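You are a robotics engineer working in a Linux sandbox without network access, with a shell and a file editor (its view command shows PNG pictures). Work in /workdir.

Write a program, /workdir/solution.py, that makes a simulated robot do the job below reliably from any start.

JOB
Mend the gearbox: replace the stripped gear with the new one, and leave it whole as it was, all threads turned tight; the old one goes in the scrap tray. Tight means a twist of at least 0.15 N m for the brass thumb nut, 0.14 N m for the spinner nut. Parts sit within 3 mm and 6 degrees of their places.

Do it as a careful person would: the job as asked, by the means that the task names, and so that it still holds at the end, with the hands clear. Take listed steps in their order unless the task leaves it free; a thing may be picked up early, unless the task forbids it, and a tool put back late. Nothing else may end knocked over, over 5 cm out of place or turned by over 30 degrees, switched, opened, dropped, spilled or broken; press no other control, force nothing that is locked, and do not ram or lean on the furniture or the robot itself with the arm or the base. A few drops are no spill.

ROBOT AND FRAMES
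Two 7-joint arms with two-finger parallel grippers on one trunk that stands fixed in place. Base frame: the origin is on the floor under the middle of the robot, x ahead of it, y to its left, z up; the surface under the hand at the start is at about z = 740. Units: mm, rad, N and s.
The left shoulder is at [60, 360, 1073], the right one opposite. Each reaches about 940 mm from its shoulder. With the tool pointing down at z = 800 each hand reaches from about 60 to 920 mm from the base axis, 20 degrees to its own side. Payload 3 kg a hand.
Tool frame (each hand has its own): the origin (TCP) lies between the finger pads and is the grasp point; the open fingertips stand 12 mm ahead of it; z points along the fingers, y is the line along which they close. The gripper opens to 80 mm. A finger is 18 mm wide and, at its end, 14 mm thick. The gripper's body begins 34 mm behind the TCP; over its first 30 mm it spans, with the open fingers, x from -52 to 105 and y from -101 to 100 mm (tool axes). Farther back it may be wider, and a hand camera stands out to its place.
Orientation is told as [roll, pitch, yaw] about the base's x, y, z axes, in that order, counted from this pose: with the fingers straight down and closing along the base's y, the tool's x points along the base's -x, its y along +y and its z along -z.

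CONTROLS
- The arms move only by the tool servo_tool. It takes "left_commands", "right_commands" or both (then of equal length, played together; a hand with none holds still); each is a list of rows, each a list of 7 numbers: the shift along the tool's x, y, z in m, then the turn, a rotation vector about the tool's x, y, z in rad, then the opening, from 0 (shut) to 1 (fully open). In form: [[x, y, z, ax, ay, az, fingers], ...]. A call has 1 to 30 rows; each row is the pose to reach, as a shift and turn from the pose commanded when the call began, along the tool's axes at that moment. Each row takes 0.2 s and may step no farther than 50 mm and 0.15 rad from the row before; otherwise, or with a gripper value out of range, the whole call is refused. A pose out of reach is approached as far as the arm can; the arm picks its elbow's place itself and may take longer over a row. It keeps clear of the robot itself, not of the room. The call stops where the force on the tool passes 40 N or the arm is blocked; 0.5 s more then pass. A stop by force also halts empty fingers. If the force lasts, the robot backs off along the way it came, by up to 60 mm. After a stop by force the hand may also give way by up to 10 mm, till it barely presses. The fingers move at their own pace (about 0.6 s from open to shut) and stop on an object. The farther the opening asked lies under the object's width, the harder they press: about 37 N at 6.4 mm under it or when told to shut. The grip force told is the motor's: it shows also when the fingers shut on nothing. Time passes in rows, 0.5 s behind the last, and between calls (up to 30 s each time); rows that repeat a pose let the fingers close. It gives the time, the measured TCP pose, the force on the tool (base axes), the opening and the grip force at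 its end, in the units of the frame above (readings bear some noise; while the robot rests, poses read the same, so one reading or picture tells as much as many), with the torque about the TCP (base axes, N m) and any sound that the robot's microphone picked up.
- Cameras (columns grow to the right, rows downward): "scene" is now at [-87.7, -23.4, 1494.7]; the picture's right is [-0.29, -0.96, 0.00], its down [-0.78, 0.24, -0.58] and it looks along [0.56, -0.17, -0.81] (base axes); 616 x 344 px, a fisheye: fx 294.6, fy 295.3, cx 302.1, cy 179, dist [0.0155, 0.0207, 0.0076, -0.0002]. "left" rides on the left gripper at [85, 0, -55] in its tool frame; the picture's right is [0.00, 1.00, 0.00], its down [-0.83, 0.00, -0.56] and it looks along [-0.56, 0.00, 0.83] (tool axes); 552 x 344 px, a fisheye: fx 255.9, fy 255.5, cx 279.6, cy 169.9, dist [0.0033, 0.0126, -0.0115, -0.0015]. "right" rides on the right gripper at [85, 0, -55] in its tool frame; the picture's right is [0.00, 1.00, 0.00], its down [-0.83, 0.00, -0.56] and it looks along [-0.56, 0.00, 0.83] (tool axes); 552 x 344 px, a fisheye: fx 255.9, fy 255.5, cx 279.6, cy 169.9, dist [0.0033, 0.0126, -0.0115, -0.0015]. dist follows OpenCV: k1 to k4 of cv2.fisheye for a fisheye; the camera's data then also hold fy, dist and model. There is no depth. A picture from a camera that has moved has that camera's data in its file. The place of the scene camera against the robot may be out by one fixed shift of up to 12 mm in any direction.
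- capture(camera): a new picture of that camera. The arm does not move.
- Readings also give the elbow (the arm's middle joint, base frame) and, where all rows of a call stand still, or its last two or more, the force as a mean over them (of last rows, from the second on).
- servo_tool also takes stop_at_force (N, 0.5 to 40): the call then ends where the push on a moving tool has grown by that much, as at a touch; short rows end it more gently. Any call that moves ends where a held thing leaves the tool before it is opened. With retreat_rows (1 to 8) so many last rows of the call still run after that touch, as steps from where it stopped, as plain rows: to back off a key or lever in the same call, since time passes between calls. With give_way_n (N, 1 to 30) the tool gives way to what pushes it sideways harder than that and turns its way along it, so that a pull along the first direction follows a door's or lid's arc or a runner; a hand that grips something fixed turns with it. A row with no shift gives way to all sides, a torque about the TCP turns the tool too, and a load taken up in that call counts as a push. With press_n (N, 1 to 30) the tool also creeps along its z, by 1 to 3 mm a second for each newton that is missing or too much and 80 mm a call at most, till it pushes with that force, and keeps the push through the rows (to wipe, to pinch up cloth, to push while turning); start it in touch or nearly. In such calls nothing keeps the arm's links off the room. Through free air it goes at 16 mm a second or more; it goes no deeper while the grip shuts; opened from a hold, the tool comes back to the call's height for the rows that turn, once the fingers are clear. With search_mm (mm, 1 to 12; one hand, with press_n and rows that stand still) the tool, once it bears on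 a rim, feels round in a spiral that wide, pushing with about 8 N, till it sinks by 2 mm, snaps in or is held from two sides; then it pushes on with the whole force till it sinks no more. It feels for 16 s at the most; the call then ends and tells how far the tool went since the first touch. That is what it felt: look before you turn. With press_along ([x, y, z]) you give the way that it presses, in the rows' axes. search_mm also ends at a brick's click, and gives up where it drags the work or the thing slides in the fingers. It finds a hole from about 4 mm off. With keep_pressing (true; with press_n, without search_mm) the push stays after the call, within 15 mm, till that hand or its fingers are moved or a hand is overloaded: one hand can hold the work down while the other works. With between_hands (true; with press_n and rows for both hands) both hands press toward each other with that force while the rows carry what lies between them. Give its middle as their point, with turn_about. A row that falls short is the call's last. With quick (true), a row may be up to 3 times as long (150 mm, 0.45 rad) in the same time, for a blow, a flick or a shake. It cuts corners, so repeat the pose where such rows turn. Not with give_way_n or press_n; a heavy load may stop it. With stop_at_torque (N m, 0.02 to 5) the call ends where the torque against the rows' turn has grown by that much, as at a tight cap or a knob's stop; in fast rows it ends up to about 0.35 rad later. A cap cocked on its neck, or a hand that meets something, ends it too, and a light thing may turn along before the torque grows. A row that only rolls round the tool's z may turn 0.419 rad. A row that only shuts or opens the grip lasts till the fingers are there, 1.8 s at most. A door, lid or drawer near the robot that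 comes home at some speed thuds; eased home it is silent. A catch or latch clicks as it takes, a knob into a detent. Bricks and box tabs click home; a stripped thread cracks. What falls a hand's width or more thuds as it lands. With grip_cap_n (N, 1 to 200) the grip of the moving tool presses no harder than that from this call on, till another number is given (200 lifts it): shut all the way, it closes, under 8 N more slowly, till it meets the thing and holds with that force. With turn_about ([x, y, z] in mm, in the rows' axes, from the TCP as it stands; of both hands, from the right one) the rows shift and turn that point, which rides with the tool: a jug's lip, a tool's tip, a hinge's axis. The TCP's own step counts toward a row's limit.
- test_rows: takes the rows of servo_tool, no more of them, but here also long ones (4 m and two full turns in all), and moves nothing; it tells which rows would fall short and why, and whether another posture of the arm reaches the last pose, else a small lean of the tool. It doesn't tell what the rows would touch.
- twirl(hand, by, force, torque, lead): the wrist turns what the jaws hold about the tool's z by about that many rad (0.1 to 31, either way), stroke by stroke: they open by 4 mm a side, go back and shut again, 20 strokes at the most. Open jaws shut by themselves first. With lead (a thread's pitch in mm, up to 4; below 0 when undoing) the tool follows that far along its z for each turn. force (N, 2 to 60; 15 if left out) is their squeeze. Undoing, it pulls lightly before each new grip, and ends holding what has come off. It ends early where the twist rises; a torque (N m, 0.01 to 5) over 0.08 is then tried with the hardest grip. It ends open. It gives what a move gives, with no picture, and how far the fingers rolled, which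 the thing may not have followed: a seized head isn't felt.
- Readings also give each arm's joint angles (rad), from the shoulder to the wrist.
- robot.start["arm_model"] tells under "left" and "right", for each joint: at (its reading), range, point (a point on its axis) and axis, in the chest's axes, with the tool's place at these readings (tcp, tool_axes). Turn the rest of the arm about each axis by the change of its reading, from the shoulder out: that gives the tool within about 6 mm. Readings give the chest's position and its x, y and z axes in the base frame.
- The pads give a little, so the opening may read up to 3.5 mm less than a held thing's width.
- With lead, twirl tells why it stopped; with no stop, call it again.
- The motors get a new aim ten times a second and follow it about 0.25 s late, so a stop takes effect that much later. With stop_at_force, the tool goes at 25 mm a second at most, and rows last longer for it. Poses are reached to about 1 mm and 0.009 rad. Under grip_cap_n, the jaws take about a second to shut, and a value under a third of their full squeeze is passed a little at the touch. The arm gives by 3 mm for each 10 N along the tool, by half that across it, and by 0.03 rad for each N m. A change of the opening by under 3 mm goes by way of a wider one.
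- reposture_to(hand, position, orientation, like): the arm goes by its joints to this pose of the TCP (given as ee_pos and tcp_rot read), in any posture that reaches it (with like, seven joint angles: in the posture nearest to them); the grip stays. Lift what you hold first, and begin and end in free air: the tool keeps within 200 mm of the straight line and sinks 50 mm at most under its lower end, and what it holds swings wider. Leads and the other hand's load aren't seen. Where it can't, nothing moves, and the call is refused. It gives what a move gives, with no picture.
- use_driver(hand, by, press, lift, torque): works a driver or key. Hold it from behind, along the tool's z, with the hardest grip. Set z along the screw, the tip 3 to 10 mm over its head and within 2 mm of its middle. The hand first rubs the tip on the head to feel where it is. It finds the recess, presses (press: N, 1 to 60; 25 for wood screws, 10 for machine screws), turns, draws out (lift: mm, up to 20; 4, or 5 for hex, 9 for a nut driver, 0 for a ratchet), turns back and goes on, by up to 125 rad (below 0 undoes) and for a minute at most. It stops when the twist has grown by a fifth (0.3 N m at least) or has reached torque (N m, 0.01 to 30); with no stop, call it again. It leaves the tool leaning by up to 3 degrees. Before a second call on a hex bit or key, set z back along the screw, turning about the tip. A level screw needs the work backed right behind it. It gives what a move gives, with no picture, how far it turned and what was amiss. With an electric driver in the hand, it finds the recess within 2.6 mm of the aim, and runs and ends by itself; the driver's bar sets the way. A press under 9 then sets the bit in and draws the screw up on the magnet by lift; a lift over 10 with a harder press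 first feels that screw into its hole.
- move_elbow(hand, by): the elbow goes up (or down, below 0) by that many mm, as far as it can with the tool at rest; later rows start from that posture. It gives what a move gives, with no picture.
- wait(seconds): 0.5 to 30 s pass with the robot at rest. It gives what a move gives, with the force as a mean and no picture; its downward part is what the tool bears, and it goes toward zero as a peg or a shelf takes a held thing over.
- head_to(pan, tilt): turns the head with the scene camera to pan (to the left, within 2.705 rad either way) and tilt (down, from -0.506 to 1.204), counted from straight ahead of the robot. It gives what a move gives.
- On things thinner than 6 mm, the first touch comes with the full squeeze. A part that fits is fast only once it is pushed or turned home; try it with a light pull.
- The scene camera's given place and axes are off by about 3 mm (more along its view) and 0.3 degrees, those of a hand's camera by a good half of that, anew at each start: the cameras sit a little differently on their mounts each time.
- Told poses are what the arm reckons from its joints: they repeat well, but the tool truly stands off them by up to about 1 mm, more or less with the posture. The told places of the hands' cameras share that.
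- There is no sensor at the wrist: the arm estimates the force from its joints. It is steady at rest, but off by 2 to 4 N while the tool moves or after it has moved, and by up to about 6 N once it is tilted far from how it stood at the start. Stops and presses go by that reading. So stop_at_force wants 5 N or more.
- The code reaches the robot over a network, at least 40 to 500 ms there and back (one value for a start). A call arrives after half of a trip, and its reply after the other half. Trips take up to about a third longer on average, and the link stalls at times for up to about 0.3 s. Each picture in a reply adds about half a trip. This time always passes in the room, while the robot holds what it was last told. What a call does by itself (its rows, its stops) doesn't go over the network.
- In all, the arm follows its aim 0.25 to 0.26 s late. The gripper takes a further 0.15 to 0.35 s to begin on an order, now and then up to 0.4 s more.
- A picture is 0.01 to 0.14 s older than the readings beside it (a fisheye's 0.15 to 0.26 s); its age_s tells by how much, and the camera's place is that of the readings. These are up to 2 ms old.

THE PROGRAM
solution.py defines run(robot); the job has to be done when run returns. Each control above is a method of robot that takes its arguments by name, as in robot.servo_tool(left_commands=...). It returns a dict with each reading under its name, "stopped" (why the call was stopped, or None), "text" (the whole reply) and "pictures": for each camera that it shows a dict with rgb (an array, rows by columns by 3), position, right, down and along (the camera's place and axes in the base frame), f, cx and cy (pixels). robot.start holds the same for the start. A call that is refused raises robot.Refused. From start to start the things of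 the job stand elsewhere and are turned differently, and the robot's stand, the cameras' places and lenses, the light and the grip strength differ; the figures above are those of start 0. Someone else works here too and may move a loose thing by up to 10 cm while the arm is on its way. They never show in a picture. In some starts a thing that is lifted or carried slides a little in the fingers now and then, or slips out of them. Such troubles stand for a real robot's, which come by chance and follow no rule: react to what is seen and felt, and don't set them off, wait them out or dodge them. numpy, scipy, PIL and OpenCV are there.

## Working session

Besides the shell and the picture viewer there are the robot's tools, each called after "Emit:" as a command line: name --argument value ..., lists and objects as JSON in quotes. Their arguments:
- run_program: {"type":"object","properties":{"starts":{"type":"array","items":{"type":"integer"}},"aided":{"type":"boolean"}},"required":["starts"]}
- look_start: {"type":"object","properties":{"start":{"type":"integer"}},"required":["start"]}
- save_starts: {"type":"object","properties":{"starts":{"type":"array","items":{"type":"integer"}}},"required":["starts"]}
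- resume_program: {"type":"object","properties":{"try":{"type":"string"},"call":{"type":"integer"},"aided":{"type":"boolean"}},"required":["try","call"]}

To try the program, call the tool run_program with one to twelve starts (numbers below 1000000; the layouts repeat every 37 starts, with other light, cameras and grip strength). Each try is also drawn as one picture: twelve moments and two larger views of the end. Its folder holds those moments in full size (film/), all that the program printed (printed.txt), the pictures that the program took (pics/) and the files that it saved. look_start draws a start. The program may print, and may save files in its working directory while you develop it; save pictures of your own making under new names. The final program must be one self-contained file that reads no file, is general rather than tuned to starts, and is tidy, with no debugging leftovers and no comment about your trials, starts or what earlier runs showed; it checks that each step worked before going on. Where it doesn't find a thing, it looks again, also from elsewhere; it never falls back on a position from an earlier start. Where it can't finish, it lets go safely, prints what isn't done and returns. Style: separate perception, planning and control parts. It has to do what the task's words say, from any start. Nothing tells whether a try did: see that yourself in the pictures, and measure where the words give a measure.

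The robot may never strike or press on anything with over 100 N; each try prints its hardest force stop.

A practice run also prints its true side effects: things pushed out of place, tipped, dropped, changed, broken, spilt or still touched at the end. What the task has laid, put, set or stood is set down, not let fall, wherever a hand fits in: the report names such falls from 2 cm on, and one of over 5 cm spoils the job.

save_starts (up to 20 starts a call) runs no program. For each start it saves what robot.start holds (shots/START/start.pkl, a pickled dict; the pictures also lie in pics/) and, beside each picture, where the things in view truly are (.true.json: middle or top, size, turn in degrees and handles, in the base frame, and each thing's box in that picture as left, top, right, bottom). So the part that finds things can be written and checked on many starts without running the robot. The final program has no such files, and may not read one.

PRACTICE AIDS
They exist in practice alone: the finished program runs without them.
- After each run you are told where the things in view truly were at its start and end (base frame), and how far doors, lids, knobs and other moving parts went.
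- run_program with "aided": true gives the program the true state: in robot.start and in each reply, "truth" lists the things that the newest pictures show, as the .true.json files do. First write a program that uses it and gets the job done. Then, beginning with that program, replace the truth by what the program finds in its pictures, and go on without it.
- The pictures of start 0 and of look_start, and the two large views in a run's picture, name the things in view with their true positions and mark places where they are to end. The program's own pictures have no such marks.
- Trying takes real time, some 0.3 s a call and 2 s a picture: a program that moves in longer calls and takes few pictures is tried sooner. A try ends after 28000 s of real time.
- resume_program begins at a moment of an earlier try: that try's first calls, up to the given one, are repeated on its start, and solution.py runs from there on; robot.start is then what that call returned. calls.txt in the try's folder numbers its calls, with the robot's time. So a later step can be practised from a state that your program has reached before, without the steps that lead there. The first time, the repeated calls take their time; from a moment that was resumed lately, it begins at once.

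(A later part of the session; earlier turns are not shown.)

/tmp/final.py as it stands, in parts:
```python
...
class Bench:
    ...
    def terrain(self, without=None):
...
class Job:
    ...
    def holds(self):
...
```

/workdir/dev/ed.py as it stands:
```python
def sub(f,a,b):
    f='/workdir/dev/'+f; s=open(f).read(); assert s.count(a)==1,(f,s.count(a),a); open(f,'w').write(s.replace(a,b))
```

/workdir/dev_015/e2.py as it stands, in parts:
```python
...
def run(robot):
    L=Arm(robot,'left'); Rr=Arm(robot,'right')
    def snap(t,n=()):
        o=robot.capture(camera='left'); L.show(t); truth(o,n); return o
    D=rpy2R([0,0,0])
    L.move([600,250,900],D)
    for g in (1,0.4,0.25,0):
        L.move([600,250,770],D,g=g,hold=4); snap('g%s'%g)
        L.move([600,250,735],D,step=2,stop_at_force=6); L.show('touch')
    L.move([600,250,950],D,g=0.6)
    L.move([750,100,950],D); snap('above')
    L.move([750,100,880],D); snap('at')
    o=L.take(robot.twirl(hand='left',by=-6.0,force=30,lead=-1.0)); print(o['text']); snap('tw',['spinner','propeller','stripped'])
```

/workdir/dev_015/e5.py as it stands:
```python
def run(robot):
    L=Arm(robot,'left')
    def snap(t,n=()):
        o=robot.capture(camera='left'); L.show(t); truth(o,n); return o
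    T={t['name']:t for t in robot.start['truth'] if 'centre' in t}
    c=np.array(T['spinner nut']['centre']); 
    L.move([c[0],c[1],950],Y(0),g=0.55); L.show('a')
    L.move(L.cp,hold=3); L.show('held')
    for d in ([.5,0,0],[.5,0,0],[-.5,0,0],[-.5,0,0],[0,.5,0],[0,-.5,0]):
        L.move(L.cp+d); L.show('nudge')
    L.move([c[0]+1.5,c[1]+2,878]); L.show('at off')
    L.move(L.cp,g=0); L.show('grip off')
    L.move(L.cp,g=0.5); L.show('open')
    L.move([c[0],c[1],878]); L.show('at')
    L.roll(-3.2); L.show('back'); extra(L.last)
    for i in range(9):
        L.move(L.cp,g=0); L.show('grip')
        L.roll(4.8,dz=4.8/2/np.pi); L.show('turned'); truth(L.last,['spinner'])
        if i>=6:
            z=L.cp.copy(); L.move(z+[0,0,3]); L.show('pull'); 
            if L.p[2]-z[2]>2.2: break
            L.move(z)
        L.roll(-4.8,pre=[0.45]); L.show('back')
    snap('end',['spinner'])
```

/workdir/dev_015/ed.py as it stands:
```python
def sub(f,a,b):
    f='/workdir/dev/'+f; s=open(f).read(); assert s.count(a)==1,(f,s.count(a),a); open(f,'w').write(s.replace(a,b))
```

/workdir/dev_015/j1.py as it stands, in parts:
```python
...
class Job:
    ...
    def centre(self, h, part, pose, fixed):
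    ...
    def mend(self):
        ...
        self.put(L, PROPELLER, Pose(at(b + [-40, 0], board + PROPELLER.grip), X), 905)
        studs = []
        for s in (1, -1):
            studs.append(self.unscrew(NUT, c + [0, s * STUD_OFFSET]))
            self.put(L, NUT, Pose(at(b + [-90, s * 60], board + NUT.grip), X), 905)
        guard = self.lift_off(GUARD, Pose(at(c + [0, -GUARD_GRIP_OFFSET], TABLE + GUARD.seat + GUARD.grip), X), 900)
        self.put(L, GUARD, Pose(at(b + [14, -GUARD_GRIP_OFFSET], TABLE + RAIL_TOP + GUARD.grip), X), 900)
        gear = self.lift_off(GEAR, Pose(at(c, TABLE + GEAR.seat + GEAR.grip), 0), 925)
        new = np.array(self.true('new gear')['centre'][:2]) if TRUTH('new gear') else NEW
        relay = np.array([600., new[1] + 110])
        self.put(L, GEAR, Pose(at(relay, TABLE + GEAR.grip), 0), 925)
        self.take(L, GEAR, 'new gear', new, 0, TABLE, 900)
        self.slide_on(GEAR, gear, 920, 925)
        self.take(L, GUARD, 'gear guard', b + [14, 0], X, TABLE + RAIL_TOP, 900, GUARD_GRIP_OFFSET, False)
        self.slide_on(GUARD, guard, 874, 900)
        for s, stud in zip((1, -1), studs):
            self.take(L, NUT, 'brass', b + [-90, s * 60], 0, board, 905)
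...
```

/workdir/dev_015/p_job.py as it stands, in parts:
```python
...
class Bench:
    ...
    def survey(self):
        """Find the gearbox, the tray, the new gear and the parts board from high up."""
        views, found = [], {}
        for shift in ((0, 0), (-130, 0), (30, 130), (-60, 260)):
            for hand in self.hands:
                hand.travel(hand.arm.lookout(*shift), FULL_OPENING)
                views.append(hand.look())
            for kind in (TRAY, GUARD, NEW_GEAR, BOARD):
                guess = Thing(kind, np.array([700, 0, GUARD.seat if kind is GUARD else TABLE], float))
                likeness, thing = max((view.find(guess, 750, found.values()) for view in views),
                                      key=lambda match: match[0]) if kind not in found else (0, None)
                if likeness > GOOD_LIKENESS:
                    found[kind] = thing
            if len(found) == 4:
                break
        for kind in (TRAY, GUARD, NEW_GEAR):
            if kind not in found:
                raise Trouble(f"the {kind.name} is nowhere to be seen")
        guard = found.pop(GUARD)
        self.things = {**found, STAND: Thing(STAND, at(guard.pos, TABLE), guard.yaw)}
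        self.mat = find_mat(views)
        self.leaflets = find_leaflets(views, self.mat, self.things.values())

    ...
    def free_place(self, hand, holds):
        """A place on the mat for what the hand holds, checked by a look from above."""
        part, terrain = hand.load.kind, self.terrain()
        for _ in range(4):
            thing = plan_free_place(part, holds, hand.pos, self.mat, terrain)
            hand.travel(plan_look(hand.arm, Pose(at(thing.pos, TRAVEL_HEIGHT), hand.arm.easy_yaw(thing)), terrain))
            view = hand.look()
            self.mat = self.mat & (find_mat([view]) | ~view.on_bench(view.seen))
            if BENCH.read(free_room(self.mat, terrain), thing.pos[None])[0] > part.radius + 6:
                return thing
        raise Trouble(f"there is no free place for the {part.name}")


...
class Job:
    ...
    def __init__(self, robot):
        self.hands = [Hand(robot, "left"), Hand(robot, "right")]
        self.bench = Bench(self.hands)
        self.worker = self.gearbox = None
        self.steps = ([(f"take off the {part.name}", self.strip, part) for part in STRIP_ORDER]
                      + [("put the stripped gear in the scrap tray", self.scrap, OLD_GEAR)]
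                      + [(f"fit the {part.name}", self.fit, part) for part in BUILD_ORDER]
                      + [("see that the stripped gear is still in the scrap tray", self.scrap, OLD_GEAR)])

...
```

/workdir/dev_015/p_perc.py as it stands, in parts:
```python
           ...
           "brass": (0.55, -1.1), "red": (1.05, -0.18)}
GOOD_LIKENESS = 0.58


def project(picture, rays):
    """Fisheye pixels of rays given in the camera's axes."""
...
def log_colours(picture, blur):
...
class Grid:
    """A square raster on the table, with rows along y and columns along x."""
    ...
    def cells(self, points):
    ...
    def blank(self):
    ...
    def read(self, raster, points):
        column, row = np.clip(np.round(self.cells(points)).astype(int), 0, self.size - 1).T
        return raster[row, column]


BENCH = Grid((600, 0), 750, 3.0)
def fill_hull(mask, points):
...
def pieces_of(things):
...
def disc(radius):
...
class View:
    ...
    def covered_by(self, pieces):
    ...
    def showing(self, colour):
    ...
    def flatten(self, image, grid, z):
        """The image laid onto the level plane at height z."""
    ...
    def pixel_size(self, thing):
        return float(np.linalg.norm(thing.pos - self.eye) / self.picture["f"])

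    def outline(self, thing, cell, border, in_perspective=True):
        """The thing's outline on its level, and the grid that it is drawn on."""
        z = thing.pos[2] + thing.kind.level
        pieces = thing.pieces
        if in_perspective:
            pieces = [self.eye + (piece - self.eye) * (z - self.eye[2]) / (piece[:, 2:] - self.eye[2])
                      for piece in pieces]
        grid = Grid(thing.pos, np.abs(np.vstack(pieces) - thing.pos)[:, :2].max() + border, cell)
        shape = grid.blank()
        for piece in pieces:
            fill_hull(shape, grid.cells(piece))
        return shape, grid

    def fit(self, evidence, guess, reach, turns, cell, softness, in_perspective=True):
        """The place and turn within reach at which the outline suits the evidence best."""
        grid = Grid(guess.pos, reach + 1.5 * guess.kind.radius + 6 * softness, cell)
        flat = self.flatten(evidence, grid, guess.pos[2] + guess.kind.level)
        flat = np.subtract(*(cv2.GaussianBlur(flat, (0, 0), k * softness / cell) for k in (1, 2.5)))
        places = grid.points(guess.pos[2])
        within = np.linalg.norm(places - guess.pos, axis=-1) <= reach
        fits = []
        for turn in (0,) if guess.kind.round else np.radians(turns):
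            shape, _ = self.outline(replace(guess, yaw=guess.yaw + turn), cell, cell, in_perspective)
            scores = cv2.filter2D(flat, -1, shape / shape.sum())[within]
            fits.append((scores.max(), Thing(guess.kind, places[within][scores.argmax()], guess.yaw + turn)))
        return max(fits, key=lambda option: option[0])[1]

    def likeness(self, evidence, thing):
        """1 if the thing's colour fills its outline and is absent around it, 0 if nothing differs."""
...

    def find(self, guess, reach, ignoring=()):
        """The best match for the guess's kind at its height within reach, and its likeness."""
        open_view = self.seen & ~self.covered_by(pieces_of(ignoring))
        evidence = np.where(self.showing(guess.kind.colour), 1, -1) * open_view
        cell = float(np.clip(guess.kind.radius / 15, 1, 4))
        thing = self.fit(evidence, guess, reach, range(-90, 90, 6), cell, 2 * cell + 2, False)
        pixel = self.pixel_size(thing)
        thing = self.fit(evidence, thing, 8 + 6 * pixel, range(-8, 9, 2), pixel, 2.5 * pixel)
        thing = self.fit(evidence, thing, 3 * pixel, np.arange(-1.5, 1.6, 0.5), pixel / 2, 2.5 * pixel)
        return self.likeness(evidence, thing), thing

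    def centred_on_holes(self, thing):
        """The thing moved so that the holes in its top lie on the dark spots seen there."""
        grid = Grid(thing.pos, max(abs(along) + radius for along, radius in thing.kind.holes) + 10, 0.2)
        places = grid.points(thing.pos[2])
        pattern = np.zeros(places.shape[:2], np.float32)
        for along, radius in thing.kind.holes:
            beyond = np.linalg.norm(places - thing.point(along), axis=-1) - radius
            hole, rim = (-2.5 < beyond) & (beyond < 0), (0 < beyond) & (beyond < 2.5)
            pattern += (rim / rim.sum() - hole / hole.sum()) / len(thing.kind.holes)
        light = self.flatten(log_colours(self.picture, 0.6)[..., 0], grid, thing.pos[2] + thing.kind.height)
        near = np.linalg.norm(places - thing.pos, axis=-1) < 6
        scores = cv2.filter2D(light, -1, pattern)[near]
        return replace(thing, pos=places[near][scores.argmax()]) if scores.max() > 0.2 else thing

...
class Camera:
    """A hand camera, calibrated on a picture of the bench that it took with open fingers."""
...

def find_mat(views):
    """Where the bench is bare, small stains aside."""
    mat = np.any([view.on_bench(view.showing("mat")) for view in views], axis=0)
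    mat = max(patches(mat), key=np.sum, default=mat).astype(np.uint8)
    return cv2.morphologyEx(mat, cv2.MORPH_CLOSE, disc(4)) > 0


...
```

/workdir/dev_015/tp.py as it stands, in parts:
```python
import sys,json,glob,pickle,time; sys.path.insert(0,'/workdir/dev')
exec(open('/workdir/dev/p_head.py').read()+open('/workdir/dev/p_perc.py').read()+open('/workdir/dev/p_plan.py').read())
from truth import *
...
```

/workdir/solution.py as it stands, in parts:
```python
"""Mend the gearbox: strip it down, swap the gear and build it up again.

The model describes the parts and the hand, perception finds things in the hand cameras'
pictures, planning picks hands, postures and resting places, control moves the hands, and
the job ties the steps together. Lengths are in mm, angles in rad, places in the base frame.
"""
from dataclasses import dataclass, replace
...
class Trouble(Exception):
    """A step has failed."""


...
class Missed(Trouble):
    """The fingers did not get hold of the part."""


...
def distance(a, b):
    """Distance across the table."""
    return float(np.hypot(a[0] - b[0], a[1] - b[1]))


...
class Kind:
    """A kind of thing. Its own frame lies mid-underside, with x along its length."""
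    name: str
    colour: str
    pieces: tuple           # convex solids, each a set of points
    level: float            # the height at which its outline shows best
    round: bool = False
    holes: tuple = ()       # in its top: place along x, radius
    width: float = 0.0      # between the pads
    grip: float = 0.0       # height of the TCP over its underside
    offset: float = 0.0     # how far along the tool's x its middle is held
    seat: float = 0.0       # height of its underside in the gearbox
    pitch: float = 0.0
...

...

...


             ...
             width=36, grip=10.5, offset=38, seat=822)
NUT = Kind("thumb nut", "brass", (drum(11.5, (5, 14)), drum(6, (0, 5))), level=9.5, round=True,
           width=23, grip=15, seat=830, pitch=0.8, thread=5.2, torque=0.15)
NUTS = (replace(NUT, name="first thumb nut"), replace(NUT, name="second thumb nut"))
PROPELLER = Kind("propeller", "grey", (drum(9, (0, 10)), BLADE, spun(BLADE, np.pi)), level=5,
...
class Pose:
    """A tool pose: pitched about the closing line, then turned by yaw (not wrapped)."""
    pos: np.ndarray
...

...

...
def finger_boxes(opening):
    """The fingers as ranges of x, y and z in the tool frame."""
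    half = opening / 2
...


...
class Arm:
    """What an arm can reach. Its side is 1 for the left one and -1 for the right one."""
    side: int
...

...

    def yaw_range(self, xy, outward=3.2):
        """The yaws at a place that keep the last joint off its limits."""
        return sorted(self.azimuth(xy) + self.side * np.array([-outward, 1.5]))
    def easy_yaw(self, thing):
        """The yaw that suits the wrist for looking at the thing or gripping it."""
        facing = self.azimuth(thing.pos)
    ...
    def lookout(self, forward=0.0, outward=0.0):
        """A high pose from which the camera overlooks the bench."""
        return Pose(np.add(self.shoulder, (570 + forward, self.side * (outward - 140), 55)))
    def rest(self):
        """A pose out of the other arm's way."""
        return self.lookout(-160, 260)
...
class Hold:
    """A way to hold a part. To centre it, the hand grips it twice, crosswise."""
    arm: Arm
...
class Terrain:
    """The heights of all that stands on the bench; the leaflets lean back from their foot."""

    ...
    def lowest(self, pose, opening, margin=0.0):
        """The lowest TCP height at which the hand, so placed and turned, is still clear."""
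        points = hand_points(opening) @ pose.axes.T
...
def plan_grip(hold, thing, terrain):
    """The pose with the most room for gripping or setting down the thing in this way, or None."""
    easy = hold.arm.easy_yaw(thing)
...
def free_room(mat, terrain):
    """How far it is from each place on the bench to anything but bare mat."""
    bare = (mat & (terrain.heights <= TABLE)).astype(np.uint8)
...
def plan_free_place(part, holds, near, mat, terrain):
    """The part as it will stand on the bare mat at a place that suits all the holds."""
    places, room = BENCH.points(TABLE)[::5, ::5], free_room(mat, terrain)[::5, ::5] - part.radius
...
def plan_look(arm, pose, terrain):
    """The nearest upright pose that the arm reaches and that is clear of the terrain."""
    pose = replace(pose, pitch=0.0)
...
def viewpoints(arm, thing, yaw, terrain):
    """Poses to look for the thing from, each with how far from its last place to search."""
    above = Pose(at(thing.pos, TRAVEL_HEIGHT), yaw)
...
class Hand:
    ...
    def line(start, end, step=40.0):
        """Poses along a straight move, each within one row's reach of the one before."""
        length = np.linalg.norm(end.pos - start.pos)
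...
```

View /workdir/v/a.png

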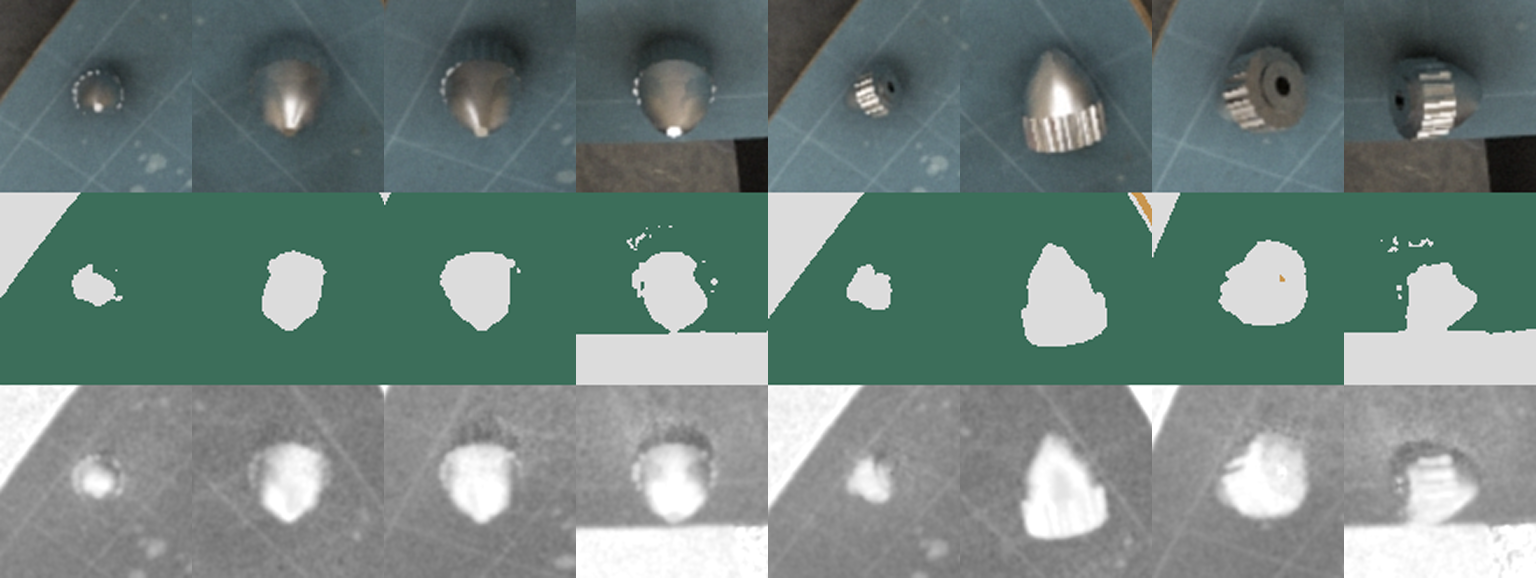

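```bash
cd /workdir; cat > dev/p_head.py <<'EOF'
"""Mend the gearbox: strip it down, swap the gear and build it up again.

The model describes the parts and the hand, perception finds things in the hand cameras'
pictures, planning picks hands, postures, paths and resting places, control moves the hands,
and the job ties the steps together. Lengths are in mm, angles in rad, places in the base frame.
"""
from dataclasses import dataclass, replace
from functools import lru_cache
from itertools import product

import cv2
import numpy as np
from scipy.ndimage import gaussian_filter, map_coordinates, maximum_filter
from scipy.optimize import minimize
from scipy.spatial.transform import Rotation

# ----------------------------------------------------------------------------------------
# Model
# ----------------------------------------------------------------------------------------

TABLE = 740.0
UP = np.array([0.0, 0.0, 1.0])
QUARTER = np.pi / 2
TOOL_DOWN = np.diag([-1.0, 1.0, -1.0])
FULL_OPENING = 80.0
FINGERTIP = 12.0


class Trouble(Exception):
    """A step has failed."""


class Lost(Trouble):
    """A thing cannot be found or got at."""


class Mishap(Trouble):
    """A step has failed in a way that a new attempt may put right."""


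class Missed(Mishap):
    """The fingers did not get hold of the part."""


class Slipped(Mishap):
    """The part has left the fingers and lies somewhere near the given thing."""

    def __init__(self, thing):
        super().__init__(f"the {thing.kind.name} slipped out of the fingers")
        self.thing = thing


def heading(angle):
    return np.array([np.cos(angle), np.sin(angle)])


def wrap(angle, period=2 * np.pi):
    return (angle + period / 2) % period - period / 2


def at(xy, z):
    return np.array([xy[0], xy[1], z], float)


def distance(a, b):
    """Distance across the table."""
    return float(np.hypot(a[0] - b[0], a[1] - b[1]))


def spun(points, yaw):
    return Rotation.from_euler("z", yaw).apply(points)


def box(xs, ys, zs):
    return np.array(list(product(xs, ys, zs)), float)


def prism(outline, zs):
    return np.array([(x, y, z) for x, y in outline for z in zs], float)


def drum(radius, zs, centre=(0, 0)):
    return prism(centre + radius * heading(np.arange(32) * np.pi / 16).T, zs)


def cone(*rings):
    return np.vstack([drum(radius, (z,)) for radius, z in rings])


def plate(length, width, corner, zs):
    x, y = length / 2 - corner, width / 2 - corner
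    return np.vstack([drum(corner, zs, centre) for centre in product((-x, x), (-y, y))])


@dataclass(frozen=True, eq=False)
class Kind:
    """A kind of thing. Its own frame lies mid-underside, with x along its length."""
    name: str
    colour: str
    pieces: tuple           # convex solids, each a set of points
    level: float            # the height at which its outline shows best
    round: bool = False
    shown: int = None       # only so many pieces show its colour, the others mirror the ground
    holes: tuple = ()       # in its top: place along x, radius
    width: float = 0.0      # between the pads
    grip: float = 0.0       # height of the grip over its underside
    depth: float = 0.0      # how far ahead of the TCP that grip lies
    offset: float = 0.0     # how far along the tool's x its middle is held
    seat: float = 0.0       # height of its underside in the gearbox
    pitch: float = 0.0
    thread: float = 0.0     # length of thread engaged when it is home
    torque: float = 0.0
    leans: tuple = ()       # degrees from upright at which it can come to rest
    lean: float = 0.0
    upright: "Kind" = None

    @property
    def part(self):
        return self.upright or self

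    @property
    def height(self):
        return max(piece[:, 2].max() for piece in self.pieces)

    @property
    def radius(self):
        return max(np.hypot(piece[:, 0], piece[:, 1]).max() for piece in self.pieces)

    def toppled(self, degrees):
        """This kind fallen over towards its x. It is gripped across its widest ring."""
        ring = max(self.pieces, key=lambda piece: piece[:, 0].max())
        turn = Rotation.from_euler("y", degrees, degrees=True)
        pieces = [turn.apply(piece - ring.mean(axis=0)) for piece in self.pieces]
        middle = -np.vstack(pieces)[:, 2].min()
        return replace(self, pieces=tuple(piece + middle * UP for piece in pieces), round=degrees == 180,
                       shown=self.shown if degrees < 60 else None, width=2 * self.radius,
                       grip=max(middle, 9), depth=7, lean=np.radians(degrees), upright=self)


STUD_OFFSET = 56.0
DECK = 807.0
SHAFT_TOP = 876.0
LEAFLET_SLOPE = 2.0
LEAFLET_HEIGHT = 270.0
BLADE = prism([(8, 3), (40, 15), (75, 12), (95, 6), (100, 0), (95, -5), (75, -7), (40, -7), (8, -3)], (4, 6))

NEW_GEAR = Kind("new gear", "grey", (drum(29, (0, 8)), drum(8, (8, 46))), level=6, round=True,
                width=16, grip=38, seat=808, leans=(119,))
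OLD_GEAR = replace(NEW_GEAR, name="stripped gear", colour="tan")
GUARD = Kind("guard", "red", (plate(136, 36, 8, (0, 8)),), level=4,
             holes=((-STUD_OFFSET, 3), (0, 8.8), (STUD_OFFSET, 3)), width=36, grip=10.5, offset=38, seat=822)
NUT = Kind("thumb nut", "brass", (drum(11.5, (5, 14)), drum(6, (0, 5))), level=9.5, round=True,
           width=23, grip=15, seat=830, pitch=0.8, thread=5.2, torque=0.15, leans=(42, 90, 180))
NUTS = (replace(NUT, name="first thumb nut"), replace(NUT, name="second thumb nut"))
PROPELLER = Kind("propeller", "grey", (drum(9, (0, 10)), BLADE, spun(BLADE, np.pi)), level=5,
                 holes=((0, 3.3),), width=18, grip=13, seat=854)
SPINNER = Kind("spinner nut", "grey", (cone((13, 15), (9.5, 23)), cone((9.5, 23), (3, 32)),
                                       drum(13.5, (4, 15)), drum(7, (0, 4))), level=20, round=True, shown=2,
               width=27, grip=14, seat=864, pitch=1.0, thread=6.4, torque=0.14, leans=(32, 90, 115))
TRAY = Kind("scrap tray", "red", (plate(150, 120, 12, (0, 4)),
                                  *(box((-68, 68), (s * 56, s * 60), (0, 28)) for s in (1, -1)),
                                  *(box((s * 71, s * 75), (-53, 53), (0, 28)) for s in (1, -1))), level=20)
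BOARD = Kind("parts board", "tan", (box((-125, 125), (-85, 85), (0, 9)), drum(6, (0, 24), (95, 0)),
                                    *(box((-5, 35), (s * 32, s * 40), (0, 17)) for s in (1, -1))), level=6)
STAND = Kind("gearbox", "blue", (box((-80, 80), (-50, 50), (0, 9)), box((-68, 68), (-21, 21), (0, DECK - TABLE)),
                                 box((-22, 22), (-48, -21), (0, 18)), drum(8, (60, 77), (35, 0)),
                                 drum(7, (60, 68)), drum(3, (60, SHAFT_TOP - TABLE)),
                                 *(drum(radius, (60, top), (s * STUD_OFFSET, 0))
                                   for radius, top in ((7, 82), (2.5, 97)) for s in (1, -1))), level=5)

STRIP_ORDER = (SPINNER, PROPELLER, *NUTS, GUARD)
BUILD_ORDER = (NEW_GEAR, GUARD, *NUTS, PROPELLER, SPINNER)


@dataclass(frozen=True, eq=False)
class Thing:
    """Something of a known kind at a place."""
    kind: Kind
    pos: np.ndarray
    yaw: float = 0.0

    @property
    def pieces(self):
        return [self.pos + spun(piece, self.yaw) for piece in self.kind.pieces]

    def point(self, along, across=0.0, up=0.0):
        return self.pos + spun([along, across, up], self.yaw)


def seated(part, stand):
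    """The part at its place in the gearbox."""
    along = {NUTS[0]: STUD_OFFSET, NUTS[1]: -STUD_OFFSET}.get(part, 0)
    return Thing(part, at(stand.point(along), part.seat), stand.yaw)


@dataclass(frozen=True, eq=False)
class Pose:
    """A tool pose: pitched about the closing line, then turned by yaw (not wrapped)."""
    pos: np.ndarray
    yaw: float = 0.0
    pitch: float = 0.0

    @property
    def axes(self):
        return Rotation.from_euler("yz", [self.pitch, self.yaw]).as_matrix() @ TOOL_DOWN

    def to_base(self, points):
        return self.pos + points @ self.axes.T

    def to_tool(self, points):
        return (points - self.pos) @ self.axes

    def shifted(self, by):
        return replace(self, pos=self.pos + by)

    def turned(self, by):
        return replace(self, yaw=self.yaw + by)

    def at_height(self, z):
        return replace(self, pos=at(self.pos, z))

    def over(self, xy):
        return replace(self, pos=at(xy, self.pos[2]))

    def line_to(self, end, step=40.0):
        """Poses along a straight move, each within one row's reach of the one before."""
        shift, roll, tilt = end.pos - self.pos, end.yaw - self.yaw, end.pitch - self.pitch
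        length, turn = np.linalg.norm(shift), abs(roll) + abs(tilt)
        count = max(length / step, turn / 0.14)
        if self.pitch == end.pitch == 0:
            count = min(count, max(length / 0.5, turn / 0.41))      # rows that only roll may turn farther
        shares = np.linspace(0, 1, max(1, int(np.ceil(count - 1e-6))) + 1)[1:-1]
        return [Pose(self.pos + s * shift, self.yaw + s * roll, self.pitch + s * tilt) for s in shares] + [end]


@dataclass(frozen=True)
class Load:
    """A part in the fingers, told by how it and the hand stood when it was lifted."""
    thing: Thing
    pose: Pose

    @property
    def kind(self):
        return self.thing.kind

    def pieces(self, pose):
        return [pose.to_base(self.pose.to_tool(piece)) for piece in self.thing.pieces]

    def hang(self, pose):
        """How far it reaches down from the TCP."""
        return pose.pos[2] - np.vstack(self.pieces(pose))[:, 2].min()

    def yaw(self, pose):
        return self.thing.yaw + pose.yaw - self.pose.yaw


def finger_boxes(opening):
    """The fingers as ranges of x, y and z in the tool frame."""
    half = opening / 2
    return [((-10, 10), (s * half, s * (half + thickness)), zs) for s in (1, -1)
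            for thickness, zs in ((15, (-5, 12)), (22, (-16, -5)), (29, (-34, -16)))]


BODY_BOXES = [((-22, 22), (-102, 102), (-44, -32)), ((-33, 33), (-102, 102), (-110, -42)),
              ((-42, 0), (-40, 40), (-46, -38)), ((-52, 0), (-40, 40), (-110, -45)),
              ((62, 75), (-25, 25), (-50, -38)), ((62, 94), (-25, 25), (-62, -49)),
              ((62, 107), (-25, 25), (-110, -62)), ((-55, 62), (-55, 55), (-150, -70)),
              ((-70, 70), (-70, 70), (-260, -150))]
EOF
python3 - <<'EOF'
import sys; sys.path.insert(0,'/workdir/dev')
from ed import sub
P='p_perc.py'
sub(P,'GOOD_LIKENESS = 0.58\n','GOOD_LIKENESS = 0.58\nFAIR_LIKENESS = 0.45\nFAINT_LIKENESS = 0.25\n')
sub(P,'''        column, row = np.clip(np.round(self.cells(points)).astype(int), 0, self.size - 1).T
        return raster[row, column]
''','''        cells = np.clip(np.round(self.cells(points)).astype(int), 0, self.size - 1)
        return raster[cells[..., 1], cells[..., 0]]

    def within(self, reach, centre):
        return np.linalg.norm(self.points(centre[2]) - centre, axis=-1) <= reach
''')
sub(P,'''        return float(np.linalg.norm(thing.pos - self.eye) / self.picture["f"])
''','''        return float(max(np.linalg.norm(thing.pos - self.eye) / self.picture["f"], thing.kind.radius / 120))

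    def evidence(self, guess, others):
        """1 where the guess's colour shows, -1 where it does not, 0 where something may hide it."""
        taller = [piece for piece in pieces_of(others) if piece[:, 2].max() > guess.pos[2] + 3]
        return np.where(self.showing(guess.kind.colour), 1, -1) * (self.seen & ~self.covered_by(taller))
''')
sub(P,'        pieces = thing.pieces\n','        pieces = thing.pieces[:thing.kind.shown]\n')
sub(P,'''    def fit(self, evidence, guess, reach, turns, cell, softness, in_perspective=True):
''','''    def fit(self, evidence, guess, reach, turns, cell, softness, in_perspective=True, allowed=None):
''')
sub(P,'''        within = np.linalg.norm(places - guess.pos, axis=-1) <= reach
        fits = []
''','''        within = grid.within(reach, guess.pos) & (allowed is None or BENCH.read(allowed, places))
        if not within.any():
            return None
        fits = []
''')
sub(P,'''    def find(self, guess, reach, ignoring=()):
        """The best match for the guess's kind at its height within reach, and its likeness."""
        open_view = self.seen & ~self.covered_by(pieces_of(ignoring))
        evidence = np.where(self.showing(guess.kind.colour), 1, -1) * open_view
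        cell = float(np.clip(guess.kind.radius / 15, 1, 4))
        thing = self.fit(evidence, guess, reach, range(-90, 90, 6), cell, 2 * cell + 2, False)
        pixel''','''    def find(self, guess, reach, others=(), allowed=None):
        """The likeness and the best match for the guess's kind at its height within reach."""
        evidence = self.evidence(guess, others)
        cell = float(np.clip(guess.kind.radius / 15, 1, 4))
        thing = self.fit(evidence, guess, reach, range(-90, 90, 6), cell, 2 * cell + 2, False, allowed)
        if thing is None:
            return 0.0, guess
        pixel''')
sub(P,'''        light = self.flatten(log_colours(self.picture, 0.6)[..., 0], grid, thing.pos[2] + thing.kind.height)
        near = np.linalg.norm(places - thing.pos, axis=-1) < 6
''','''        light = self.flatten(log_colours(self.picture, 0.6)[..., 0], grid, thing.pos[2] + thing.kind.height)
        near = grid.within(6, thing.pos)
''')
sub(P,'''def find_mat(views):''','''def best(matches):
    return max(matches, key=lambda match: match[0])


def recognise(views, guess, others):
    """The likeness and the attitude, place and turn of a part that suit views from all round best."""
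    part, evidence = guess.kind, [view.evidence(guess, others) for view in views]
    cell = max(0.5, part.radius / 40)

    def match(thing, reach, turns):
        grid = Grid(thing.pos, reach + 2 * (part.radius + part.height), cell)
        flats = [view.flatten(image, grid, thing.pos[2] + part.level) for view, image in zip(views, evidence)]
        places, within = grid.points(thing.pos[2]), grid.within(reach, thing.pos)
        for turn in (0,) if thing.kind.round else np.radians(turns):
            turned = replace(thing, yaw=thing.yaw + turn)
            scores = sum(cv2.filter2D(flat, -1, view.outline(turned, cell, cell)[0].astype(np.float32))
                         for view, flat in zip(views, flats))[within]
            yield scores.max(), replace(turned, pos=places[within][scores.argmax()])

    rough = [best(match(guess, 30, (0,)))]
    rough += [best(match(replace(guess, kind=part.toppled(lean)), 30, range(0, 360, 15))) for lean in part.leans]
    _, thing = best(best(match(thing, 6, range(-12, 13, 3))) for _, thing in rough)
    return np.mean(sorted(view.likeness(image, thing) for view, image in zip(views, evidence))[1:]), thing


def find_mat(views):''')
sub(P,'''        return max(fits, key=lambda option: option[0])[1]''','''        return best(fits)[1]''')
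EOF
cat > dev/p_plan.py <<'EOF'


# ----------------------------------------------------------------------------------------
# Planning
# ----------------------------------------------------------------------------------------

TRAVEL_HEIGHT = SHAFT_TOP + NEW_GEAR.grip + 14
CARRY_HEIGHT = TABLE + NEW_GEAR.height + 3
PORCH = 135.0
FINGER_ROOM = 14.0
ARM_LENGTH = 712.0
TILTS = np.radians([0, *(sign * tilt for tilt in (10, 14, 17, 20, 25, 30, 35) for sign in (-1, 1)), -37, 45, 52, 56])
BOARD_SLOTS = {SPINNER: (-102, 0), NUTS[0]: (-104, 60), NUTS[1]: (-104, -60),
               PROPELLER: (-40, 0), GUARD: (17, 22)}


@dataclass(frozen=True)
class Arm:
    """What an arm can reach. Its side is 1 for the left one and -1 for the right one."""
    side: int
    shoulder: tuple

    def azimuth(self, xy):
        return float(np.arctan2(xy[1] - self.shoulder[1], xy[0] - self.shoulder[0]))

    def yaw_range(self, xy, outward=3.2):
        """The yaws at a place that keep the last joint off its limits."""
        return sorted(self.azimuth(xy) + self.side * np.array([-outward, 1.5]))

    def nearest_yaw(self, xy, yaw, period=2 * np.pi):
        """Of the yaws that come to the same, the one that suits the wrist best."""
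        middle = np.mean(self.yaw_range(xy))
        return float(middle + wrap(yaw - middle, period))

    def easy_yaw(self, thing):
        """The yaw that suits the wrist for looking at the thing or gripping it."""
        if thing.kind.round or not thing.kind.width:
            return self.azimuth(thing.pos)
        return self.nearest_yaw(thing.pos, thing.yaw, np.pi)

    def reaches(self, pose):
        """Leaning far towards the shoulder does not count, as it brings the wrist down."""
        along = pose.axes[:, 2]
        back = pose.pos - 207 * along - self.shoulder
        low, high = self.yaw_range(pose.pos, outward=2.4 if pose.pitch > 0.7 else 3.2)
        return (low <= pose.yaw <= high
                and np.hypot(back @ along, np.linalg.norm(np.cross(back, along)) - 88) < ARM_LENGTH)

    def turning_place(self, start, end):
        """Where the hand can turn from the one pose's attitude to the other's."""
        place = min(start.pos, end.pos, key=lambda pos: distance(pos, self.shoulder))[:2]
        if start.pitch or end.pitch:
            free_reach = ARM_LENGTH - 100 * max(abs(start.pitch), abs(end.pitch)) ** 2
            return place - max(0.0, distance(place, self.shoulder) - free_reach) * heading(self.azimuth(place))
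        return place

    def lookout(self, forward=0.0, outward=0.0):
        """A high pose from which the camera overlooks the bench."""
        return Pose(np.add(self.shoulder, (570 + forward, self.side * (outward - 140), 55)))

    def rest(self):
        """A pose out of the other arm's way."""
        return self.lookout(-160, 260)


@dataclass(frozen=True)
class Hold:
    """A way to hold a part. To centre it, the hand grips it twice, crosswise."""
    arm: Arm
    pitch: float = 0.0
    centred: bool = False
    backwards: bool = False

    @property
    def sweep(self):
        return -self.arm.side * QUARTER * self.centred

    def serves_as(self, other):
        return replace(self, centred=self.centred and other.centred) == other

    def righting(self, lean):
        """The hold for setting the part down with as much of its lean taken out as can be."""
        pitch = np.clip(self.pitch + (lean if self.backwards else -lean), min(TILTS), max(TILTS))
        return replace(self, pitch=float(pitch), centred=False)


def shell(ranges):
    """Points on the surface of a box."""
    points = box(*(np.linspace(low, high, int(abs(high - low) / 8) + 2) for low, high in ranges))
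    return points[((points == points.min(axis=0)) | (points == points.max(axis=0))).any(axis=1)]


@lru_cache
def hand_points(opening):
    return np.vstack([shell(ranges) for ranges in finger_boxes(opening) + BODY_BOXES])


class Terrain:
    """The heights of all that stands on the bench; the leaflets lean back from their foot."""

    def __init__(self, things, leaflets):
        depth = np.maximum.accumulate(leaflets, axis=1).cumsum(axis=1) * BENCH.cell
        self.heights = TABLE + np.minimum(LEAFLET_SLOPE * depth, LEAFLET_HEIGHT)
        for piece in pieces_of(things):
            top = fill_hull(BENCH.blank(), BENCH.cells(piece)) * piece[:, 2].max()
            self.heights = np.maximum(self.heights, top)
        self.padded = maximum_filter(self.heights, 3)

    def settled(self, thing, spread=0.7):
        """The thing at the height of what lies under its foot."""
        foot = thing.pos + spread * (thing.pieces[0] - thing.pos)
        support = self.heights[fill_hull(BENCH.blank(), BENCH.cells(foot)) > 0].max(initial=TABLE)
        return replace(thing, pos=at(thing.pos, support))

    def lowest(self, pose, opening, margin=0.0):
        """The lowest TCP height at which the hand, so placed and turned, is still clear."""
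        points = hand_points(opening) @ pose.axes.T
        places = [pose.pos + at(margin * heading(k * QUARTER), 0) for k in range(4 if margin else 1)]
        return max((BENCH.read(self.padded, place + points) - points[:, 2]).max() for place in places)


def grip_pose(thing, yaw, pitch=0.0):
    pose = Pose(thing.pos + at(thing.kind.offset * heading(yaw), thing.kind.grip), yaw, pitch)
    return pose.shifted(-thing.kind.depth * pose.axes[:, 2])


def plan_grip(hold, thing, terrain):
    """The pose with the most room for gripping or setting down the thing in this way, or None."""
    arm = hold.arm
    if thing.kind.round:
        yaws = arm.easy_yaw(thing) + np.radians(sorted(range(-180, 181, 10), key=abs))
    else:
        yaws = [arm.nearest_yaw(thing.pos, thing.yaw + np.pi * hold.backwards)]
    poses = [grip_pose(thing, yaw, hold.pitch) for yaw in yaws]
    poses = [pose for pose in poses if arm.reaches(pose) and arm.reaches(pose.turned(hold.sweep))]
    turns = np.linspace(0, hold.sweep, 7 if hold.sweep else 1)
    for higher, margin, pose in product((1.5, 5), (12, 6, 0), poses):
        lowest = 1 + max(terrain.lowest(pose.turned(turn), thing.kind.width + FINGER_ROOM, margin)
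                         for turn in turns)
        if lowest < pose.pos[2] + higher:
            return pose.at_height(max(pose.pos[2], lowest))
    return None


def plan_hold(holds, thing, terrain):
    """The first of the holds that can be had; for a toppled thing, the one that rights it most."""
    for hold in sorted(holds, key=lambda hold: -round(abs(hold.righting(thing.kind.lean).pitch - hold.pitch), 3)):
        if plan_grip(hold, thing, terrain):
            return hold
    raise Lost(f"neither hand can get at the {thing.kind.name}")


def plan_carry(arm, load, start, goal, stand, terrain):
    """Poses that take the load to above the goal, low enough that a slip does no harm.

    The gearbox is left and approached from the front, the shortest way across it.
    """
    pivot = arm.turning_place(start, goal)
    if min(distance(start.pos, stand.pos), distance(goal.pos, stand.pos)) < PORCH - 5:
        pivot = stand.point(0, PORCH)
    path = [start]
    for corner in (start.over(pivot), goal.over(pivot), goal):
        path += path[-1].line_to(corner.at_height(start.pos[2]), step=30)
    held = np.vstack(load.pieces(Pose(np.zeros(3), 0.0, load.pose.pitch)))
    held = Pose(np.zeros(3), 0.0, load.pose.pitch).to_tool(shell(zip(held.min(axis=0), held.max(axis=0))))
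    points = np.vstack([hand_points(load.kind.width), held])
    floor = np.maximum(maximum_filter(terrain.heights, footprint=disc(5)) + 8, CARRY_HEIGHT)
    needs = []
    for pose in path:
        placed = pose.to_base(points)
        needs.append(pose.pos[2] + (BENCH.read(floor, placed) - placed[:, 2]).max())
    heights = maximum_filter(needs, 3)
    first = start.at_height(max(heights[0], start.pos[2]))
    return [first, first] + [pose.at_height(z) for pose, z in zip(path[1:], heights[1:])]


def plan_slot(hold, part, board, terrain):
    """The part as it will lie on the parts board, or None. The board's free end faces the robot."""
    board = replace(board, yaw=wrap(board.yaw, np.pi))
    place = board.point(*BOARD_SLOTS[part])
    slot = Thing(part, place, hold.arm.nearest_yaw(place, board.yaw + QUARTER, np.pi))
    slot = Terrain([board], BENCH.blank()).settled(slot)
    is_free = terrain.settled(slot, spread=1.2).pos[2] <= slot.pos[2]
    return slot if is_free and plan_grip(hold, slot, terrain) else None


def plan_tray_place(hold, part, tray, terrain):
    """The part as it will stand in the tray when held in this way, or None."""
    for along, across in product((0, -26, 26), (0, -13, 13)):
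        thing = Thing(part, tray.point(along, across, up=4))
        if plan_grip(hold, thing, terrain):
            return thing
    return None


def in_tray(thing, tray):
    along, across, _ = np.abs(spun(thing.pos - tray.pos, -tray.yaw))
    return along < 48 and across < 33


def free_room(mat, terrain):
    """How far it is from each place on the bench to anything but bare mat."""
    bare = (mat & (terrain.heights <= TABLE)).astype(np.uint8)
    return cv2.distanceTransform(bare, cv2.DIST_L2, 5) * BENCH.cell


def plan_free_place(part, holds, near, mat, terrain):
    """The part as it will stand on the bare mat at a place that suits all the holds."""
    places, room = BENCH.points(TABLE)[::5, ::5], free_room(mat, terrain)[::5, ::5] - part.radius
    costs = np.linalg.norm(places - at(near, TABLE), axis=-1) - 6 * np.minimum(room, 50)
    yaws = [0.0] if part.round else np.radians(range(-90, 270, 45))
    for place, yaw in product(places[room > 12][costs[room > 12].argsort()], yaws):
        thing = Thing(part, place, yaw)
        if all(distance(place, hold.arm.shoulder) < ARM_LENGTH + 50 and plan_grip(hold, thing, terrain)
               for hold in holds):
            return thing
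    raise Trouble(f"there is no free place for the {part.name}")


def plan_look(arm, pose, terrain):
    """The nearest upright pose that the arm reaches and that is clear of the terrain."""
    pose = replace(pose, pitch=0.0)
    for _ in range(60):
        pose = replace(pose, yaw=float(np.clip(pose.yaw, *arm.yaw_range(pose.pos))))
        raised = pose.at_height(max(pose.pos[2], terrain.lowest(pose, FULL_OPENING, 12) + 15))
        if arm.reaches(raised):
            return raised
        pose = pose.shifted(at(-10 * heading(arm.azimuth(pose.pos)), 0))
    return arm.lookout()


def viewpoints(arm, thing, terrain):
    """Poses to look for the thing from, each with how far from its last place to search."""
    above = Pose(at(thing.pos, TRAVEL_HEIGHT), arm.easy_yaw(thing))
    yield plan_look(arm, above, terrain), 130
    crosswise = above.turned(arm.side * (QUARTER if arm.side * above.yaw < -0.8 else -QUARTER))
    yield plan_look(arm, crosswise, terrain), 130
    for k, turn in product(range(4), (0, -arm.side * np.pi)):
        around = above.shifted(at(140 * heading(k * QUARTER), 50))
        yield plan_look(arm, replace(around, yaw=arm.azimuth(around.pos) + turn), terrain), 300
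    yield arm.lookout(), 600


def slant_viewpoints(arm, thing, terrain):
    """Poses close to the thing that show it slantwise from three sides."""
    height = min(2 * thing.kind.radius + 45, 130)
    for turn in (1.2, -0.9, -3.0):
        yaw = arm.azimuth(thing.pos) + arm.side * turn
        yield plan_look(arm, Pose(thing.pos + at((47 - 0.85 * height) * heading(yaw), height), yaw), terrain)
EOF
cat > dev/p_ctrl.py <<'EOF'


# ----------------------------------------------------------------------------------------
# Control
# ----------------------------------------------------------------------------------------

MAX_STEPS = 29
PRESS = 1.5     # the arm gives by 0.3 mm a newton, so aiming this far too low presses with 5 N


class Hand:
    """One arm with its gripper and camera. It keeps the commanded pose and the last readings."""

    def __init__(self, robot, name):
        self.robot, self.name = robot, name
        shoulder = np.add(robot.start["chest position"], robot.start["arm_model"][name]["point"][0])
        self.arm = Arm(1 if name == "left" else -1, tuple(shoulder))
        self.read(robot.start)
        self.adopt_reading()
        self.opening = min(self.width, FULL_OPENING)
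        self.camera = self.load = None

    def read(self, reply):
        self.pos = np.array(reply[self.name + "_ee_pos"], float)
        self.rot = np.array(reply[self.name + "_tcp_rot"], float)
        self.width = reply[self.name + "_gripper_width"]
        self.stopped = reply["stopped"] or ""

    def adopt_reading(self):
        _, pitch, yaw = self.rot
        self.aim = Pose(self.pos, self.arm.nearest_yaw(self.pos, yaw), pitch if abs(pitch) > 0.02 else 0.0)
        self.drifted = None

    def look(self):
        picture = self.robot.capture(camera=self.name)["pictures"][self.name]
        self.camera = self.camera or Camera(picture, self.width)
        hiding = [self.aim.to_base(box(*ranges)) for ranges in finger_boxes(self.width)]
        return self.camera.view(picture, hiding + (self.load.pieces(self.aim) if self.load else []))

    def note_drift(self):
        """Rows are relative, so small errors add up. In free air the readings show them."""
        measured = Rotation.from_euler("xyz", self.rot).as_matrix() @ TOOL_DOWN
        turn = Rotation.from_matrix(measured @ self.aim.axes.T).as_rotvec()
        self.drifted = (self.aim.pos + self.pos) / 2, Rotation.from_rotvec(turn / 2).as_matrix() @ self.aim.axes

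    def rows(self, steps):
        """The steps as rows of a call, led by one that takes out any drift."""
        origin, axes = self.drifted or (self.aim.pos, self.aim.axes)
        rows, turn = [], np.zeros(3)
        for pose, opening in [(self.aim, self.opening)] * bool(self.drifted) + steps:
            nearest = Rotation.from_matrix(axes.T @ pose.axes).as_rotvec()
            angle = max(np.linalg.norm(nearest), 1e-9)
            turn = min((nearest * (1 + 2 * np.pi * k / angle) for k in (0, -1, 1)),
                       key=lambda option: np.linalg.norm(option - turn))
            shift = axes.T @ (pose.pos - origin) / 1000
            rows.append([float(v) for v in (*shift, *turn, opening / FULL_OPENING)])
        return rows

    def play(self, steps, **options):
        """Go through the steps, each a pose and an opening; tells whether they ran to their end."""
        for first in range(0, len(steps), MAX_STEPS):
            self.servo(steps[first:first + MAX_STEPS], **options)
            if self.stopped:
                return False
        return True

    def servo(self, steps, **options):
        self.read(self.robot.servo_tool(**{self.name + "_commands": self.rows(steps)}, **options))
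        (self.aim, self.opening), self.drifted = steps[-1], None
        touched = "stop_at_force" in options and "force" in self.stopped
        if touched:
            self.aim = self.aim.at_height(self.pos[2])
        if np.linalg.norm(self.pos - self.aim.pos) > 8 or abs(wrap(self.rot[2] - self.aim.yaw)) > 0.06:
            self.stopped, touched = self.stopped or "it fell short", False
        if self.stopped and not touched:
            self.adopt_reading()
        if self.load:
            self.check_load()

    def check_load(self):
        stopped, load = self.stopped, self.load
        if "left the tool" in stopped:
            self.read(self.robot.wait(seconds=1))
            self.stopped = stopped
        if self.width < load.kind.width - 6:
            self.release(load.kind)
            raise Slipped(Thing(load.kind.part, at(self.pos, TABLE), load.yaw(self.aim)))

    def follow(self, poses, opening=None, step=40.0):
        """Go from pose to pose along straight lines."""
        opening = self.opening if opening is None else opening
        steps = [(pose, opening) for start, end in zip([self.aim, *poses], poses)
                 for pose in start.line_to(end, step)]
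        if not self.play(steps):
            trouble = Mishap if "left the tool" in self.stopped else Trouble
            raise trouble(f"the {self.name} hand was stopped: {self.stopped}")

    def move(self, pose, opening=None, step=40.0):
        self.follow([pose], opening, step)

    def fly(self, poses, opening=None, step=40.0):
        """Follow the poses through free air."""
        self.follow(poses, opening, step)
        self.note_drift()

    def travel(self, pose, opening=None):
        """Go to the pose over the top of all that stands on the bench."""
        start, goal = (end.at_height(max(end.pos[2], TRAVEL_HEIGHT)) for end in (self.aim, pose))
        if distance(start.pos, goal.pos) > 1 or (start.yaw, start.pitch) != (goal.yaw, goal.pitch):
            if self.aim.pos[2] < TRAVEL_HEIGHT - 1:
                self.fly([start], step=30)
            if start.pitch or goal.pitch:
                pivot = self.arm.turning_place(start, goal)
                self.fly([start.over(pivot), goal.over(pivot)], opening)
            self.fly([goal], opening)
        if np.linalg.norm(self.aim.pos - pose.pos) > 0.01 or opening not in (None, self.opening):
            self.fly([pose], opening, step=30)

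    def sink(self, z, step, force):
        """Sink towards the height z until the force is felt; tells whether it got there."""
        steps = [(pose, self.opening) for pose in self.aim.line_to(self.aim.at_height(z), step)]
        return self.play(steps, stop_at_force=force)

    def feel_down(self, z, slow_from=None):
        """Sink towards the height z; tells whether something was met on the way.

        The force estimate is noisy, so a stop counts only if a second push gains nothing.
        """
        if slow_from is not None and self.aim.pos[2] > slow_from:
            self.sink(slow_from, step=5, force=9)
        for _ in range(8):
            if self.sink(z, step=2.5, force=6):
                if self.pos[2] < z + 1.2:
                    return False
                break
            stop = self.pos[2]
            self.move(self.aim.at_height(stop - PRESS - 0.3))
            if self.pos[2] > stop - 0.7:
                break
        self.move(self.aim.at_height(self.pos[2]))
        return True

    def spans(self, part):
        return part.width - 3.5 < self.width < part.width + 1.5

    def grip(self, part, pose=None):
        """Shut on the part; given a pose close by, open a little and go there first."""
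        self.load, steps = None, []
        if pose:
            steps = [(p, part.width + 9) for p in [self.aim, *self.aim.line_to(pose), pose]]
        self.play(steps + [(pose or self.aim, 0.0)])
        if not self.spans(part):
            self.play([(self.aim, 0.0)] * 3)
        if self.stopped or not self.spans(part):
            self.release(part)
            raise Missed(f"the fingers did not close on the {part.name}")

    def release(self, part):
        self.load = None
        self.play([(self.aim, part.width + FINGER_ROOM)])

    def twirl(self, part, torque):
        """Turn the nut on a little; tells whether the twist rose to the torque."""
        self.read(self.robot.twirl(hand=self.name, by=2, force=60, torque=torque, lead=part.pitch))
        self.adopt_reading()
        self.opening = self.width
        return "rose to the torque" in self.stopped
EOF
grep -h "STOP\|stopped" runs/015_start*/log.txt | sed -E "s/.*'stopped': '//; s/row [0-9]+/row N/; s/[0-9.]+/#/g" | cut -c1-90 | sort | uniq -c | sort -rn | head
```

```text
    122 stopped in row N (left hand): the force on the tool changed by as much as was asked; the c
     46 stopped in row N (left hand): the force on the tool changed by as much as was asked; the '
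     19 the twist at the wrist rose to the torque asked for', 'fingers rolled': #, 'strokes': #}
      8 stopped in row N (right hand): the force on the tool changed by as much as was asked; the 
      6 the twist at the wrist rose to the torque asked for', 'strokes': #}
      3 stopped in row N (left hand): the held thing left the tool; the commanded pose is now the 
      1 stopped in row N (right hand): the held thing left the tool; the commanded pose is now the
```

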